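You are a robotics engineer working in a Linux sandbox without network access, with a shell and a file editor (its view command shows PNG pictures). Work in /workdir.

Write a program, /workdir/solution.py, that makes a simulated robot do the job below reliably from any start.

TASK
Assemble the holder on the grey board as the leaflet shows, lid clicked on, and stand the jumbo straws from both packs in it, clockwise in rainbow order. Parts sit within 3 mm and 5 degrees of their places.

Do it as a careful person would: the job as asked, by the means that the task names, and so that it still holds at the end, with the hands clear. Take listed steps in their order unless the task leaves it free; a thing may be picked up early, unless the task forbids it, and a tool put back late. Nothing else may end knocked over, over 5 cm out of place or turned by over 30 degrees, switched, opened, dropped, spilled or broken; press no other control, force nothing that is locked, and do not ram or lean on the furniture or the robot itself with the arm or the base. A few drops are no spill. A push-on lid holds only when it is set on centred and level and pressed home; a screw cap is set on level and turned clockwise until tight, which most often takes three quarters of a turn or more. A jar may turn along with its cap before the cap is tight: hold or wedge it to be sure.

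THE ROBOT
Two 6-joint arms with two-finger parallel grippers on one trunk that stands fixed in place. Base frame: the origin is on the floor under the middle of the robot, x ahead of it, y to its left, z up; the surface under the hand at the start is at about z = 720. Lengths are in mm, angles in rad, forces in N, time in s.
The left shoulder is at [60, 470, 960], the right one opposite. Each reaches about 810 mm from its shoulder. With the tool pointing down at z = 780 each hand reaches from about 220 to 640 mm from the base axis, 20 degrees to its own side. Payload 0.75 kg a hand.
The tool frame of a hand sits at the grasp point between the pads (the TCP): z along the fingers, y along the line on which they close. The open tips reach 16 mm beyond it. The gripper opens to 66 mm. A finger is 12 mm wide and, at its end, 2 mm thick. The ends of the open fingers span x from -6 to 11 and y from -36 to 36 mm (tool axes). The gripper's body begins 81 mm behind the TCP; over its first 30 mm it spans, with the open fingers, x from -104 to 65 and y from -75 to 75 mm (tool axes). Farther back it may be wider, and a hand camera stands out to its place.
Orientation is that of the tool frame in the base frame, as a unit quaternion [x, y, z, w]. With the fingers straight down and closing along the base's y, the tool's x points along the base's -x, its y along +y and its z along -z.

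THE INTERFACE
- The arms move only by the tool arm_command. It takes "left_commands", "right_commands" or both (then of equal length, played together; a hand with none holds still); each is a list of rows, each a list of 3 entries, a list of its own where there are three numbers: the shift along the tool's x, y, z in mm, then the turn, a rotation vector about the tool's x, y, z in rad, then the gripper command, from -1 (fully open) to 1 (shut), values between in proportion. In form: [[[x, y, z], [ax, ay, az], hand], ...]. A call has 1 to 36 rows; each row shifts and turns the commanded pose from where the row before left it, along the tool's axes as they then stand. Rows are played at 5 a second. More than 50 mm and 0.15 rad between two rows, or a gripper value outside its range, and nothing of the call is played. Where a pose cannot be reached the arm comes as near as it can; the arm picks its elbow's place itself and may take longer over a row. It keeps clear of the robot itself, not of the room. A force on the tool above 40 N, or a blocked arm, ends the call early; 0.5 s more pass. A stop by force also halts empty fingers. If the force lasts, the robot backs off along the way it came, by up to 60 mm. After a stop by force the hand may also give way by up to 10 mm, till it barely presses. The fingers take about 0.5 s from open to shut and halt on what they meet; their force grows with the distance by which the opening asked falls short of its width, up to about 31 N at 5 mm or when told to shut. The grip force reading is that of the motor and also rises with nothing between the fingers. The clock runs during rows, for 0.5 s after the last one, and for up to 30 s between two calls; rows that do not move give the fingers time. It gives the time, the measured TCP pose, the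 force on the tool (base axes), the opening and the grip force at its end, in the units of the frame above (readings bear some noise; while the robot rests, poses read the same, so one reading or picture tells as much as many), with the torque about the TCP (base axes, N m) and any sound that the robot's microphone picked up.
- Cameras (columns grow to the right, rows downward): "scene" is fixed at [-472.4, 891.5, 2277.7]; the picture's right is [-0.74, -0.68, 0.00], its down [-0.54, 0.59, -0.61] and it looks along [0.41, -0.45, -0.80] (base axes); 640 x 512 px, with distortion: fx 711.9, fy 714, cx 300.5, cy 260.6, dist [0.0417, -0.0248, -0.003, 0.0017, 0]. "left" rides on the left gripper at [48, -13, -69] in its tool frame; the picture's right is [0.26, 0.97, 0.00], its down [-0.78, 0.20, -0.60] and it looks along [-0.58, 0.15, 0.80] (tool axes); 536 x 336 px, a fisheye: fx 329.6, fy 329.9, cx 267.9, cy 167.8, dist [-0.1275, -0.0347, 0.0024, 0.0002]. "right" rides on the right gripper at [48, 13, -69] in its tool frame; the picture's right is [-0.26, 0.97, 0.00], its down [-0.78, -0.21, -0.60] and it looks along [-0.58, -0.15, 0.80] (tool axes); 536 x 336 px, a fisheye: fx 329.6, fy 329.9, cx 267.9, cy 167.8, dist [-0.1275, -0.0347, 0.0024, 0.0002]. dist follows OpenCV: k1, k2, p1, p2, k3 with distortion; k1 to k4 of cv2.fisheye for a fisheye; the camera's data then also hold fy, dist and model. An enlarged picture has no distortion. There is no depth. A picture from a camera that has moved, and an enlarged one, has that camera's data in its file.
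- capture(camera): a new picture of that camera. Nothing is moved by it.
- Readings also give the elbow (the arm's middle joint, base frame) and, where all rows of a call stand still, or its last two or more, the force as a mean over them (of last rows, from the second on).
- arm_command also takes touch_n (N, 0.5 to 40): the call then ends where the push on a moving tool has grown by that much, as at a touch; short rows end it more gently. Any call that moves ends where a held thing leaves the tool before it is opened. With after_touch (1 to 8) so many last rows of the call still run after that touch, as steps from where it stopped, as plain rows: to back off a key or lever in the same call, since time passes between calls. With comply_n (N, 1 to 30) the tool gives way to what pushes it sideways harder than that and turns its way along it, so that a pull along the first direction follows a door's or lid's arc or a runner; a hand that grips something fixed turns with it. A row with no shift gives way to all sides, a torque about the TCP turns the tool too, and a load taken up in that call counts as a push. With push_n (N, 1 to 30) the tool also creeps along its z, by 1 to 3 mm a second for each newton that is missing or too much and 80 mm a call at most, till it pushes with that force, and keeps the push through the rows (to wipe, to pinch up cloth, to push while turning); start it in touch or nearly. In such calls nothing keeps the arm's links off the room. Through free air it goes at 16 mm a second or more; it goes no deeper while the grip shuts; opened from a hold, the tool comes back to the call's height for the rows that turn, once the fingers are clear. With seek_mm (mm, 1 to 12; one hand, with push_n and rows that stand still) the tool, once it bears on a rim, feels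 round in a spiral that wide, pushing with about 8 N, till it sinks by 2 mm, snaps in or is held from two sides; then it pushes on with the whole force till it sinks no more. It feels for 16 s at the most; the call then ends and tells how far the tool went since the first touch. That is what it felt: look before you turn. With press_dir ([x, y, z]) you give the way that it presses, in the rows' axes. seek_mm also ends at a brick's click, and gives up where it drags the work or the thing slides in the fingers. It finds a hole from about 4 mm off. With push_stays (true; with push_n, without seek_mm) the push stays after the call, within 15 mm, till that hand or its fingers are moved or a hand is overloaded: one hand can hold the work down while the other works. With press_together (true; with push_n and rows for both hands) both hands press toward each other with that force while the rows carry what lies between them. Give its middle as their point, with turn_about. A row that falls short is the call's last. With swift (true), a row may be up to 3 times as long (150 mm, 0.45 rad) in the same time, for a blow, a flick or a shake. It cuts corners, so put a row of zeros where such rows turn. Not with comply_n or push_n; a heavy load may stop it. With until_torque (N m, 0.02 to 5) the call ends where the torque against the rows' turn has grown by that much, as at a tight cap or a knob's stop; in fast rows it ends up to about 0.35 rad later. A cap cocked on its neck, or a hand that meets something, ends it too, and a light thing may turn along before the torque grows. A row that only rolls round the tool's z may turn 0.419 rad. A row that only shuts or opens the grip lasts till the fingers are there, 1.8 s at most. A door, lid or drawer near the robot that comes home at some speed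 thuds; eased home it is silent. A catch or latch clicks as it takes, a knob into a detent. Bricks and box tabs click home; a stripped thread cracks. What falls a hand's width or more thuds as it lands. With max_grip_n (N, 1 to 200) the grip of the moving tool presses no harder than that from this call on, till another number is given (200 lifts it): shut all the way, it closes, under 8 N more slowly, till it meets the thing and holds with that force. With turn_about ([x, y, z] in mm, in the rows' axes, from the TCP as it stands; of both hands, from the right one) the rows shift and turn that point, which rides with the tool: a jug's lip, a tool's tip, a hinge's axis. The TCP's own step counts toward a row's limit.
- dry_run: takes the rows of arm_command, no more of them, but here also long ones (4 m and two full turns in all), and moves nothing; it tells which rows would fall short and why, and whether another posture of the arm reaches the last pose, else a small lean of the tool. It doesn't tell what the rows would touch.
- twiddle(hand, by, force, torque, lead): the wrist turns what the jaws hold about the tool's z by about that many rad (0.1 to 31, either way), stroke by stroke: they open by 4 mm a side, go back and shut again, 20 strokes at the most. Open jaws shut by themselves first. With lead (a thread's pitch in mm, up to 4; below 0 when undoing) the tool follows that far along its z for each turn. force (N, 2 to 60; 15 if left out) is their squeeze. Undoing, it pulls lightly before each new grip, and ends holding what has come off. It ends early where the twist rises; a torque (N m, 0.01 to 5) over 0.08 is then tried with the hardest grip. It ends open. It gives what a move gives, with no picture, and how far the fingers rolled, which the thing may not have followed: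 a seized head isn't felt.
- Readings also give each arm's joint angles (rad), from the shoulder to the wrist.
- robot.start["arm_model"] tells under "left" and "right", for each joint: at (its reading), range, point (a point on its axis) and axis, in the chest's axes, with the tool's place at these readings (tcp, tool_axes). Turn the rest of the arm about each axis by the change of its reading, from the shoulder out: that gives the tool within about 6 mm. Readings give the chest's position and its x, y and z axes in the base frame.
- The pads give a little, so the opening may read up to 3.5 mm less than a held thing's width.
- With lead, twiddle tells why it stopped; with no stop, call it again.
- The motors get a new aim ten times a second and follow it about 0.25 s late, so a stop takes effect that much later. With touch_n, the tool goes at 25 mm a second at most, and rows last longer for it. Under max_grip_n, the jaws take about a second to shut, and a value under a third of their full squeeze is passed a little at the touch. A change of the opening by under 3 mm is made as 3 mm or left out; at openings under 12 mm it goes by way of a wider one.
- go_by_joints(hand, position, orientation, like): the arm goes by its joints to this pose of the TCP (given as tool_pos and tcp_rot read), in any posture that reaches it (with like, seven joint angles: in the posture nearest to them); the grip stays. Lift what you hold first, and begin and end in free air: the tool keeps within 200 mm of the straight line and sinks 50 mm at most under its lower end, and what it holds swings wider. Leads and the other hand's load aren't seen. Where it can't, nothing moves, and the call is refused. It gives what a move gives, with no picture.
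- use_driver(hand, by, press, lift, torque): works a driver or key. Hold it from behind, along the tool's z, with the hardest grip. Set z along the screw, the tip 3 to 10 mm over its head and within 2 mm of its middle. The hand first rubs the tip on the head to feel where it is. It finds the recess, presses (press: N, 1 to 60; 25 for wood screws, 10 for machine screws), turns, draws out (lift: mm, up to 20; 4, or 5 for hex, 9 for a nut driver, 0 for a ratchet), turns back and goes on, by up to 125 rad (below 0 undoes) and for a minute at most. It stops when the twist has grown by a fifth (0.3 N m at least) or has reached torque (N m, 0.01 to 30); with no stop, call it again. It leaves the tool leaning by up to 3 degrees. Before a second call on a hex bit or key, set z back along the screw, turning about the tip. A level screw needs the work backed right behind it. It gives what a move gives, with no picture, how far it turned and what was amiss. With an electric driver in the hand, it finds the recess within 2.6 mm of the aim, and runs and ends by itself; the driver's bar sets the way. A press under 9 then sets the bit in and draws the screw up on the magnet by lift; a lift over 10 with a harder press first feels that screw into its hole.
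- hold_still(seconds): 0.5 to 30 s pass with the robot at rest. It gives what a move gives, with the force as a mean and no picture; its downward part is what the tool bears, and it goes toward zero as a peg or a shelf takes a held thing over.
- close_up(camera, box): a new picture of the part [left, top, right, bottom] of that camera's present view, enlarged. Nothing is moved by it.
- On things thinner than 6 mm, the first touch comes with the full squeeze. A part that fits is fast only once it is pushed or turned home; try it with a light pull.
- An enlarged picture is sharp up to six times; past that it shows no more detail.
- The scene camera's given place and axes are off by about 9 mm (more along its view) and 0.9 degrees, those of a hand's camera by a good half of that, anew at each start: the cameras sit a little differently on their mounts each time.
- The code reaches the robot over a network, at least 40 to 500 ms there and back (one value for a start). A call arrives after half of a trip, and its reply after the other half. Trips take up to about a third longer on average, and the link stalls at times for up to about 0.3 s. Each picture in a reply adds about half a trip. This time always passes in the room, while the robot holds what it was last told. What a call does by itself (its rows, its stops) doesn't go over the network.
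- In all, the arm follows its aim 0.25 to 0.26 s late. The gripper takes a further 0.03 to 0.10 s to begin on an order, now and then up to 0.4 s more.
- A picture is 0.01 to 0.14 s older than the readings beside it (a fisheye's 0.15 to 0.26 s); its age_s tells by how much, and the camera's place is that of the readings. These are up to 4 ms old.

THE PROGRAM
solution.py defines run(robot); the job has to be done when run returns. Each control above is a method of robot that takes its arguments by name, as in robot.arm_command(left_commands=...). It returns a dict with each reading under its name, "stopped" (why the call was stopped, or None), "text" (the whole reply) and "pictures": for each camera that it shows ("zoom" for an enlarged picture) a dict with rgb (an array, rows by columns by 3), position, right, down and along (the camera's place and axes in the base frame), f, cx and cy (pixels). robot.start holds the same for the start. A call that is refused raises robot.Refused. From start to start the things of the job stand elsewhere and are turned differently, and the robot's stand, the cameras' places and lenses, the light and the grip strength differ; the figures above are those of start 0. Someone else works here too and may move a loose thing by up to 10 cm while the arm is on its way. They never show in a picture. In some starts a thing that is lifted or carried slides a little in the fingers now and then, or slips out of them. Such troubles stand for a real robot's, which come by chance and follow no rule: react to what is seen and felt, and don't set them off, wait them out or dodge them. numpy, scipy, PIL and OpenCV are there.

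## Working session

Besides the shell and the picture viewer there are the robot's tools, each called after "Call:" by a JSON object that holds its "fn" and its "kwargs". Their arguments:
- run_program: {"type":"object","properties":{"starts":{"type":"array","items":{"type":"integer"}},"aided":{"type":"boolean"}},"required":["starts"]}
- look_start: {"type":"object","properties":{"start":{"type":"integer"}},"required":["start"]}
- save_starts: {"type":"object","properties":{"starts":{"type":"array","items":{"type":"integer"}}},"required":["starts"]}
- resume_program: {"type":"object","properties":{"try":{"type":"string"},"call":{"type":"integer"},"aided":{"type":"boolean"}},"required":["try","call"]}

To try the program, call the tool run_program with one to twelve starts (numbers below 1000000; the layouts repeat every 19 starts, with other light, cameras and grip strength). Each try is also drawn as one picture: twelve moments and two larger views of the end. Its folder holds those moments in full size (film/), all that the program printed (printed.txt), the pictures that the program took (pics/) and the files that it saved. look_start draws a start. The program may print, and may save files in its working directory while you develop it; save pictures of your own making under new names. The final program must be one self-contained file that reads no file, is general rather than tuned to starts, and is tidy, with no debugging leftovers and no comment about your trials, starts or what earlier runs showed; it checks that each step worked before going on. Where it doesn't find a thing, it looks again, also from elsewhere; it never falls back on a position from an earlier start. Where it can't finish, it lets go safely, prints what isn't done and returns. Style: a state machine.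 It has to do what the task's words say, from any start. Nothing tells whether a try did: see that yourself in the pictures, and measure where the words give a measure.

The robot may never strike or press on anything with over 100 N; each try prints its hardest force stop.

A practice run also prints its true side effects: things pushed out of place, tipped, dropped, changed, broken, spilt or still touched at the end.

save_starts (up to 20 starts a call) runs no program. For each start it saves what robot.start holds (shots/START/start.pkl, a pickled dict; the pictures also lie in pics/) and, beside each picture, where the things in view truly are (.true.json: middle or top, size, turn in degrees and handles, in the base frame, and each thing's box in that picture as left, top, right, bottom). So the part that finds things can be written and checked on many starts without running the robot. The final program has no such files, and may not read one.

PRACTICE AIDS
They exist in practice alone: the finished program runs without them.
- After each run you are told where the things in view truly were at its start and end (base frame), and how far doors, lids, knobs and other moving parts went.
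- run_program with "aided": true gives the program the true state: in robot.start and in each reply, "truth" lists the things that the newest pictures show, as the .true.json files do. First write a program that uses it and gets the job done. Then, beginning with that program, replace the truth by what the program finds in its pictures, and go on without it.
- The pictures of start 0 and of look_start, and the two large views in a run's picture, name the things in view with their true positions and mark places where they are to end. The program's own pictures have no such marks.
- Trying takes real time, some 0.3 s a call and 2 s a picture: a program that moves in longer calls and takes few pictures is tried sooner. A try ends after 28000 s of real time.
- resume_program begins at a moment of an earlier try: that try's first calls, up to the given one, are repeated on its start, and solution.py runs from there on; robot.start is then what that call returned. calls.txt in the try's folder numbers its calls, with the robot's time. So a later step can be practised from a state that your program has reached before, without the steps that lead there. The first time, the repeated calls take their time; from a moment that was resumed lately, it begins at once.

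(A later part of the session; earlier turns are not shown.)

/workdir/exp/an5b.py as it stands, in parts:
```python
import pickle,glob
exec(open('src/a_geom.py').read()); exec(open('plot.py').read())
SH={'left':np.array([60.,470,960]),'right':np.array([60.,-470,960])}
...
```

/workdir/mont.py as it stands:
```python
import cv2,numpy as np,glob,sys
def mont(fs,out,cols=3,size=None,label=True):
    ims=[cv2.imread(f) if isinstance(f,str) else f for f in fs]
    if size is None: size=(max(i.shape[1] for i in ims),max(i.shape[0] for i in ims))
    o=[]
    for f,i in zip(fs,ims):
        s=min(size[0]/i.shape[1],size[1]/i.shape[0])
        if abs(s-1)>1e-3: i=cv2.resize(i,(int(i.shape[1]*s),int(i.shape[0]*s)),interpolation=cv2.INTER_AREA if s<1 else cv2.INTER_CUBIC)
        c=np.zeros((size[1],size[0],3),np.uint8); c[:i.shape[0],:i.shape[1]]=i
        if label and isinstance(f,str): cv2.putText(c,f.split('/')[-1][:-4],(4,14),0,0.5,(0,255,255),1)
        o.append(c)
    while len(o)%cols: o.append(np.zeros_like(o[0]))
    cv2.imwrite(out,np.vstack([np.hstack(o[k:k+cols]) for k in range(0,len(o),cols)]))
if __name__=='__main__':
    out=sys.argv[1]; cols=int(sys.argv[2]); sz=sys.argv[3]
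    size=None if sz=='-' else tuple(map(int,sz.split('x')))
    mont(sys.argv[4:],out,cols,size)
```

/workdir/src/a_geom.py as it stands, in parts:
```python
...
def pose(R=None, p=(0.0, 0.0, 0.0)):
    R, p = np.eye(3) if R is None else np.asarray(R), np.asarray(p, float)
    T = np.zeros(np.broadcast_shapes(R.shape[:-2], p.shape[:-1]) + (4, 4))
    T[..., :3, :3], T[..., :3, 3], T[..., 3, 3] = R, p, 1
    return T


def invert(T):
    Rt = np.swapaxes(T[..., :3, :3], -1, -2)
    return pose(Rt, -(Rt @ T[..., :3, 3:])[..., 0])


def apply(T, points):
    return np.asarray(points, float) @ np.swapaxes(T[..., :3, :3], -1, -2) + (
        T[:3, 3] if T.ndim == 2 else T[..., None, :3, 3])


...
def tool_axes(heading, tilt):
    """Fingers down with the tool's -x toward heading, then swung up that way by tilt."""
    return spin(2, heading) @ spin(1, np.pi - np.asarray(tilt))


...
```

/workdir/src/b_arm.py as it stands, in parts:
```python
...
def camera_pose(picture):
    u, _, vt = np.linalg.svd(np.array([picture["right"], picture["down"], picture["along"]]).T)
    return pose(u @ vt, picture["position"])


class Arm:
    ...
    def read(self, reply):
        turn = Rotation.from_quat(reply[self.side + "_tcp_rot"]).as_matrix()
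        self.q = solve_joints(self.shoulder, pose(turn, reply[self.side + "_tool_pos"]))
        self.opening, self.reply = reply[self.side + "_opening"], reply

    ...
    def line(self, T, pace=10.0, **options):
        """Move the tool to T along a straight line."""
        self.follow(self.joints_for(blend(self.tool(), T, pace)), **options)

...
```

View /workdir/v/m.png

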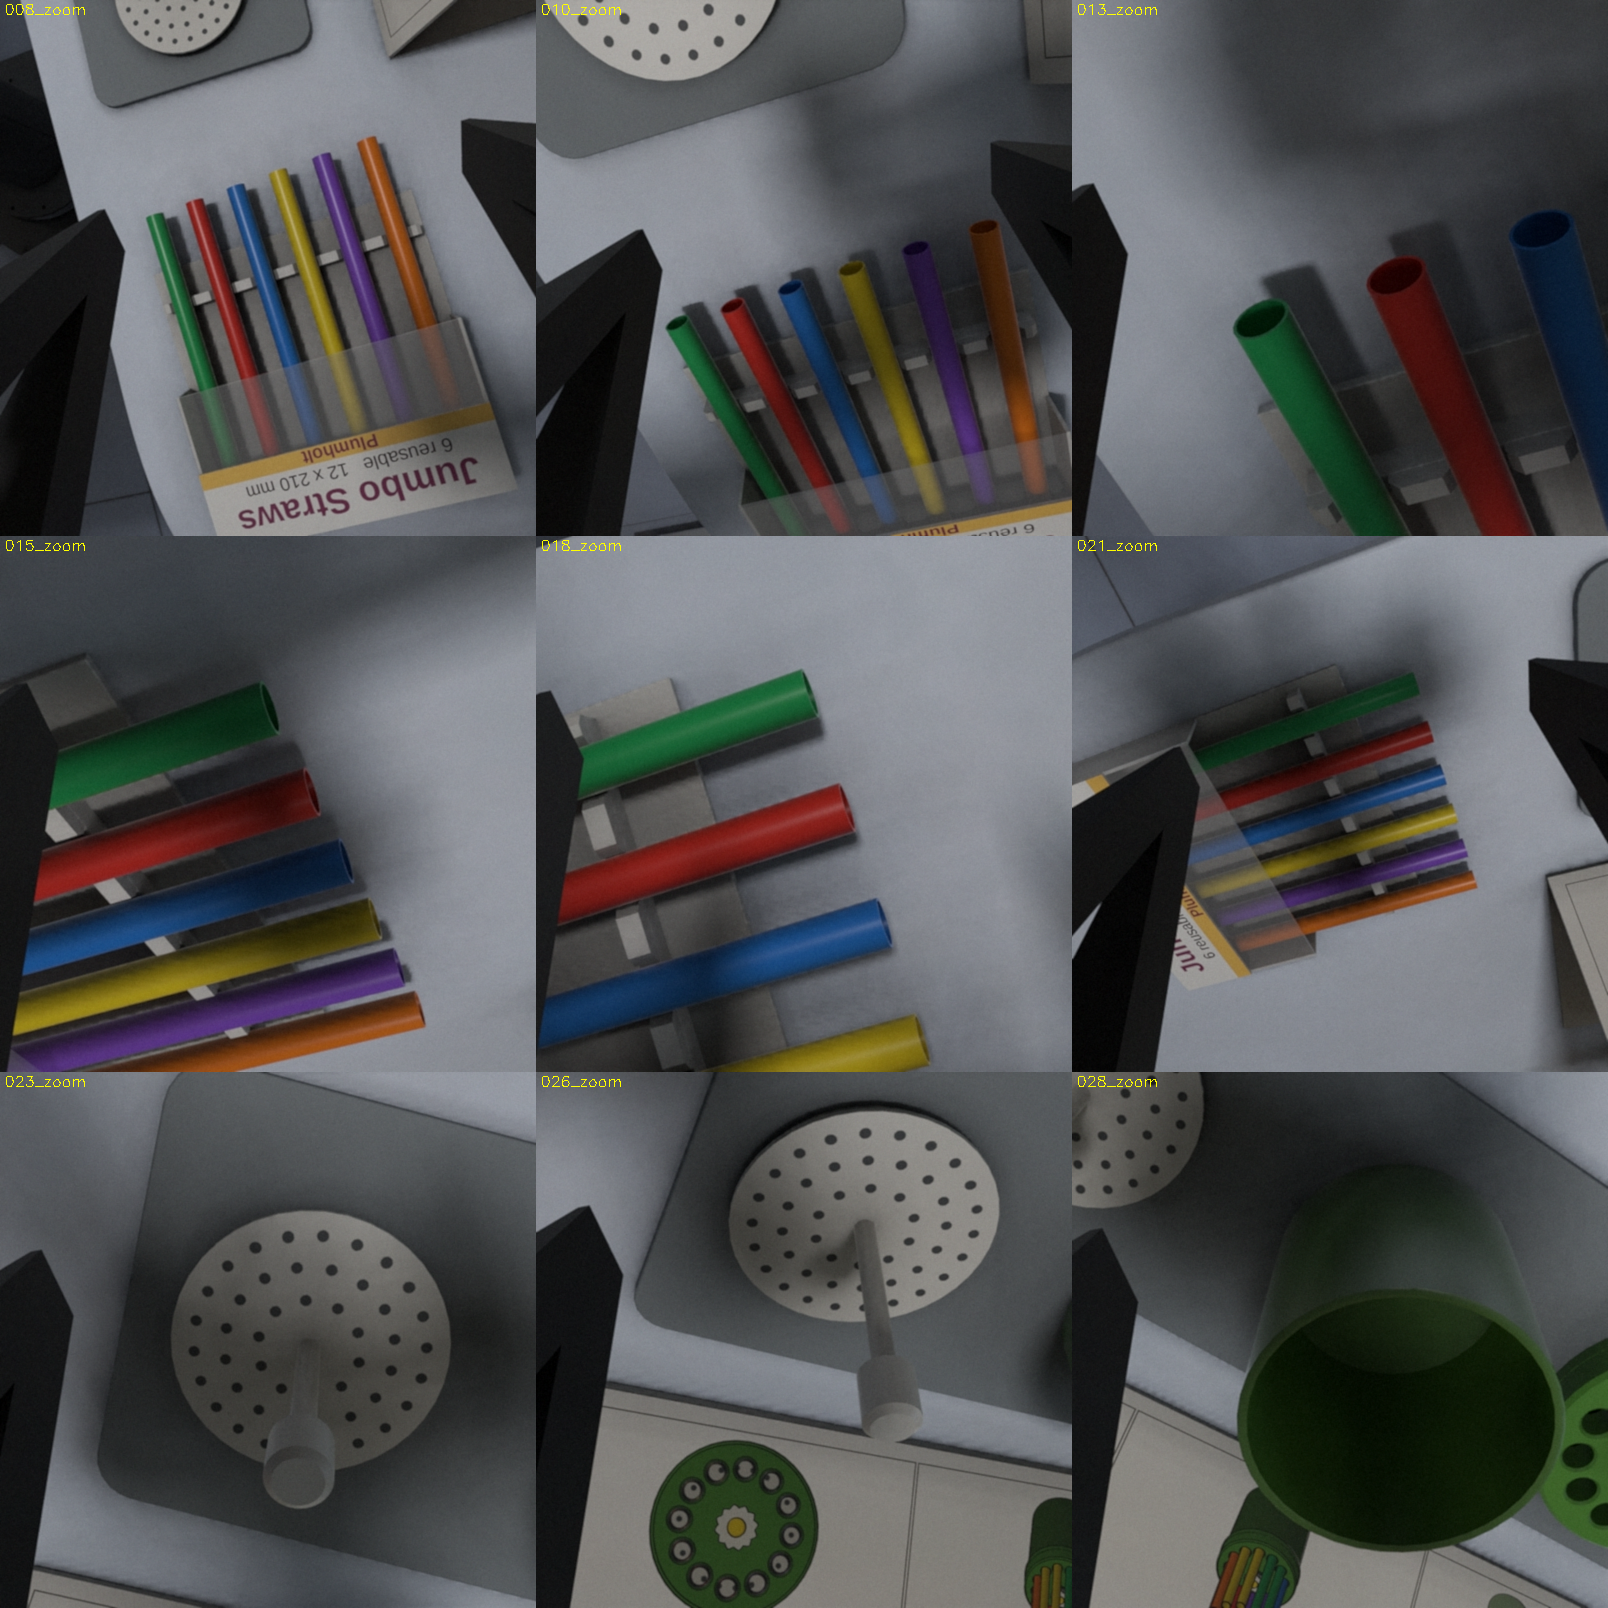

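View /workdir/v/m2.png

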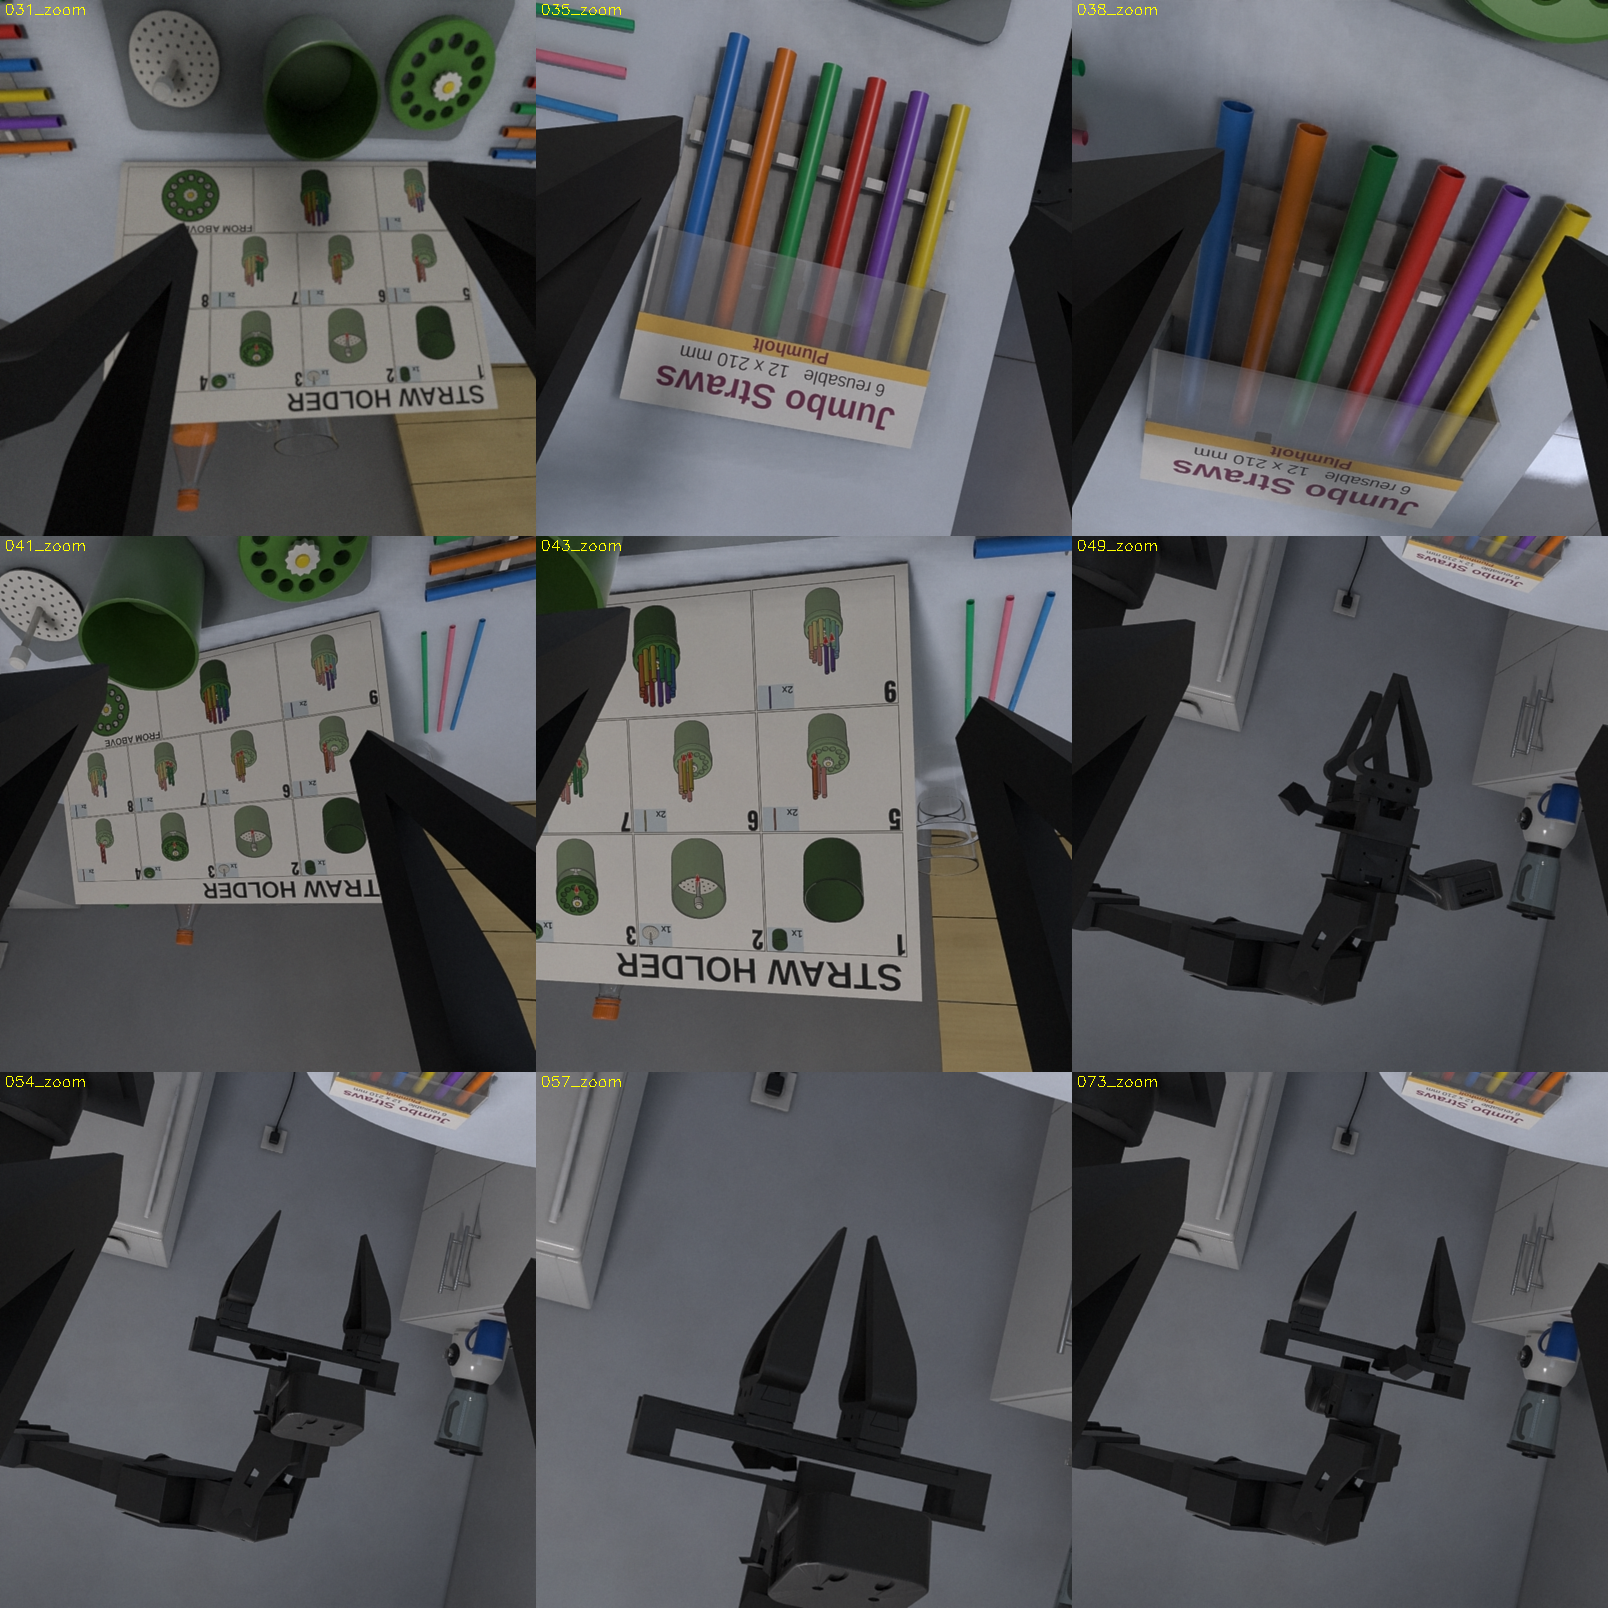

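```bash
cd /workdir && cat > exp/rect.py <<'E'
import pickle
exec(open('src/a_geom.py').read()); exec(open('src/b_arm.py').read()); exec(open('mont.py').read().split("if __name__")[0])
def rect(pic,cam,plane,xr,yr,s,grid=10,gain=1.0):
    u,v=np.meshgrid(np.arange(xr[0],xr[1],1/s),np.arange(yr[1],yr[0],-1/s))
    X=apply(invert(cam)@plane,np.stack([u,v,0*u],-1).reshape(-1,3)).reshape(u.shape+(3,))
    im=cv2.remap(pic['rgb'][...,::-1].copy(),(X[...,0]/X[...,2]*pic['f']+pic['cx']).astype('f4'),(X[...,1]/X[...,2]*pic['f']+pic['cy']).astype('f4'),cv2.INTER_CUBIC)
    im=np.clip(im*gain,0,255).astype('u1'); o=im.copy()
    for x in range(int(np.ceil(xr[0]/grid))*grid,xr[1],grid):
        c=int((x-xr[0])*s); cv2.line(o,(c,0),(c,o.shape[0]),(0,255,255) if x%(5*grid)==0 else (255,255,0))
    for y in range(int(np.ceil(yr[0]/grid))*grid,yr[1],grid):
        c=int((yr[1]-y)*s); cv2.line(o,(0,c),(o.shape[1],c),(0,255,255) if y%(5*grid)==0 else (255,255,0))
    im=cv2.addWeighted(im,.8,o,.2,0)
    for x in range(int(np.ceil(xr[0]/grid/2))*grid*2,xr[1],2*grid): cv2.putText(im,str(x),(int((x-xr[0])*s)-8,12),0,.36,(0,0,255))
    for y in range(int(np.ceil(yr[0]/grid/2))*grid*2,yr[1],2*grid): cv2.putText(im,str(y),(0,int((yr[1]-y)*s)+4),0,.36,(0,0,255))
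    return im
E
cat > exp/r1.py <<'E'
exec(open('exp/rect.py').read())
L=pickle.load(open('runs/011_start7/log.pkl','rb'))['log']
print([(i,l['tag']) for i,l in enumerate(L)])
H=[l for l in L if l['tag'].startswith('hand')]
ims=[]
for l,h in zip(H,(0,90,90,-90)):
    T=pose(tool_axes(np.radians(h),0),[380,-200,1020])
    M=np.array([[1,0,0],[0,0,-1],[0,1,0.]]) if h==0 else np.array([[0,0,1],[1,0,0],[0,1,0.]])
    ims.append(rect(l['pic'],camera_pose(l['pic']),T@pose(M),(-160,140) if l['tag']=='hand' else (-100,80),(-270,50) if l['tag']=='hand' else (-150,42),2.6 if l['tag']=='hand' else 4.3,gain=2.2))
mont(ims[:1]+ims[2:3],'v/m.png',2)
E
python3 exp/r1.py
```

```text
[(0, 'pack top'), (1, 'pack front'), (2, 'rail front'), (3, 'rail side'), (4, 'rail top'), (5, 'pack side'), (6, 'insert top'), (7, 'insert side'), (8, 'cup'), (9, 'leaflet'), (10, 'pack top'), (11, 'pack front'), (12, 'leaflet'), (13, 'leaflet'), (14, 'hand'), (15, 'hand'), (16, 'hand12'), (17, 'fingers'), (18, 'fingers'), (19, 'fingers'), (20, 'fingers'), (21, 'hand')]
```

View /workdir/v/m.png

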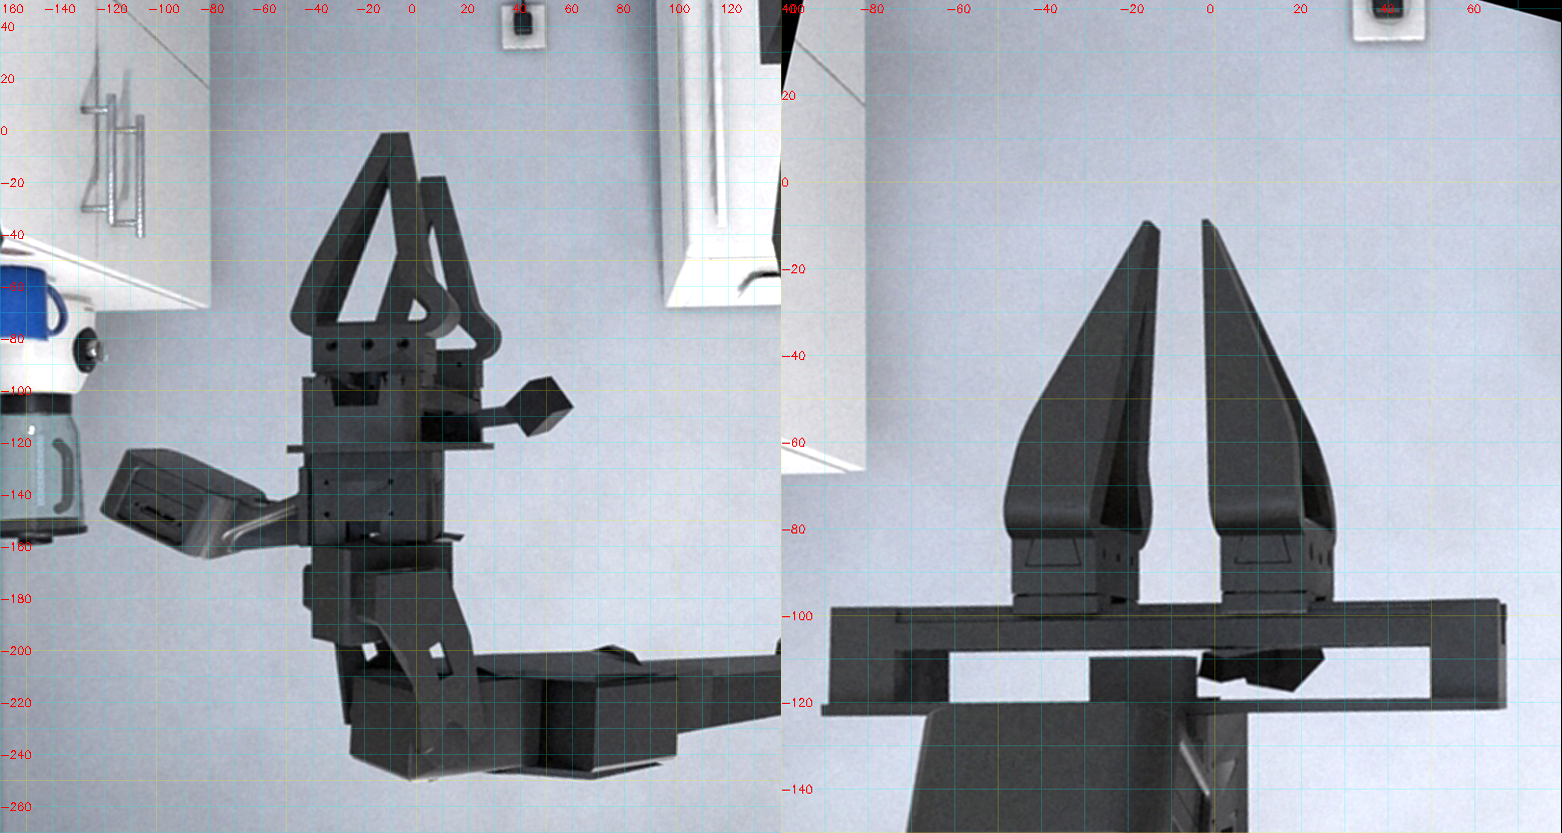

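```bash
cd /workdir && cat > exp/hue.py <<'E'
import pickle,numpy as np,cv2
np.set_printoptions(precision=0,suppress=True,linewidth=200)
# hue histogram peaks of saturated pixels in the hand pictures
for s in range(19):
    S=pickle.load(open(f'shots/{s}/start.pkl','rb')); out=f'{s:2d}'
    for a in ('left','right'):
        im=cv2.GaussianBlur(S['pictures'][a]['rgb'].astype('f4'),(0,0),0.8); r,g,b=im.transpose(2,0,1)
        x=r-(g+b)/2; y=(g-b)*0.866; h=np.degrees(np.arctan2(y,x)); c=np.hypot(x,y); m=im.mean(2)
        ok=(c>0.55*m)&(c>35)
        o=[]
        for lo,hi in ((-15,12),(14,34),(44,65),(80,115),(125,170),(-165,-125),(-110,-60)):
            k=ok&(h>lo)&(h<hi); o.append('%4.0f'%np.median(h[k]) if k.sum()>30 else '   -')
        n=(c<0.25*m)&(m>90)
        out+=' | '+' '.join(o)+' grey %s'%(100*np.median(im[n]/m[n,None],0))+' %3.0f'%np.median(m[n])
    print(out)
E
python3 exp/hue.py
```

```text
 0 |    8   24   52    -  157 -145    - grey [ 96.  98. 106.] 169 |    1   24   54  105  145 -144  -99 grey [ 96.  99. 105.] 164
 1 |    1   24   52  105  143 -144  -97 grey [ 95.  98. 107.] 156 |    1   21   51  104  143 -144  -94 grey [ 96.  98. 107.] 148
 2 |    1   24   53  106  145 -144 -100 grey [ 93.  98. 109.] 154 |    1   24   52  105  144 -145  -95 grey [ 94.  98. 107.] 147
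 3 |   -0   22   50  104  145 -142  -95 grey [ 96.  97. 108.] 165 |   -0   23   52  109  144 -143  -98 grey [ 96.  98. 106.] 165
 4 |    2   25   51   99  140 -146  -92 grey [ 99.  99. 102.] 210 |    1   23   52  101  144 -146  -91 grey [ 96.  98. 106.] 163
 5 |    2   23   49   97  140 -143  -89 grey [100.  98. 102.] 191 |    3   24   51   98  139 -146  -86 grey [100.  99. 101.] 176
 6 |   -0   23   53  108  145 -143  -99 grey [ 95.  99. 106.] 175 |   -1   21   53  109  148 -143  -99 grey [ 94.  98. 107.] 162
 7 |    2   24   51  102  141 -145  -94 grey [ 96.  99. 106.] 160 |    2   24   52  102  140 -146  -92 grey [ 96.  99. 104.] 147
 8 |    1   23   51  105  142 -144  -96 grey [ 96.  99. 106.] 143 |    1   24   54  107  144 -144  -97 grey [ 94.  99. 107.] 171
 9 |    1   23   52  102  140 -145  -93 grey [ 98. 100. 101.] 162 |    3   25   51   96  137 -147  -87 grey [100. 100. 100.] 219
10 |    2   22   49    -  140 -144  -90 grey [ 98.  98. 105.] 159 |   -0   23   54  109  146 -143 -101 grey [ 95.  99. 106.] 157
11 |    1   22   49  100  140 -144  -91 grey [100.  97. 102.] 153 |    0   22   50  104  144 -144  -93 grey [ 98.  97. 104.] 161
12 |   -0   24   56  109  147 -144 -103 grey [ 91.  99. 110.] 175 |    2   23   52  106  142 -145  -94 grey [ 96. 100. 104.] 156
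13 |    1   26   54  108  144 -144 -100 grey [ 92.  99. 110.] 161 |   -0   20   50  104  144 -142  -94 grey [ 95.  97. 108.] 137
14 |    1   26   53  107  146 -144  -99 grey [ 93.  99. 108.] 155 |    1   22   50   97  142 -144  -93 grey [ 97.  98. 105.] 176
15 |    1   22   50   96  144 -145  -95 grey [100.  98. 103.] 181 |    2   23   51  102  141 -145  -90 grey [ 97.  98. 104.] 142
16 |   -2   25   56  110  151 -141 -104 grey [ 93.  98. 109.] 178 |    0   23   51  106  144 -144  -96 grey [ 97.  98. 106.] 157
17 |    2   23   48   99  138 -144  -89 grey [ 99.  98. 103.] 153 |    2   22   49  100  142 -144  -91 grey [ 98.  98. 104.] 164
18 |    1   23   50  104  141 -144  -94 grey [ 96.  99. 105.] 161 |    2   22   49  102  141 -146  -91 grey [101.  99.  99.] 140
```

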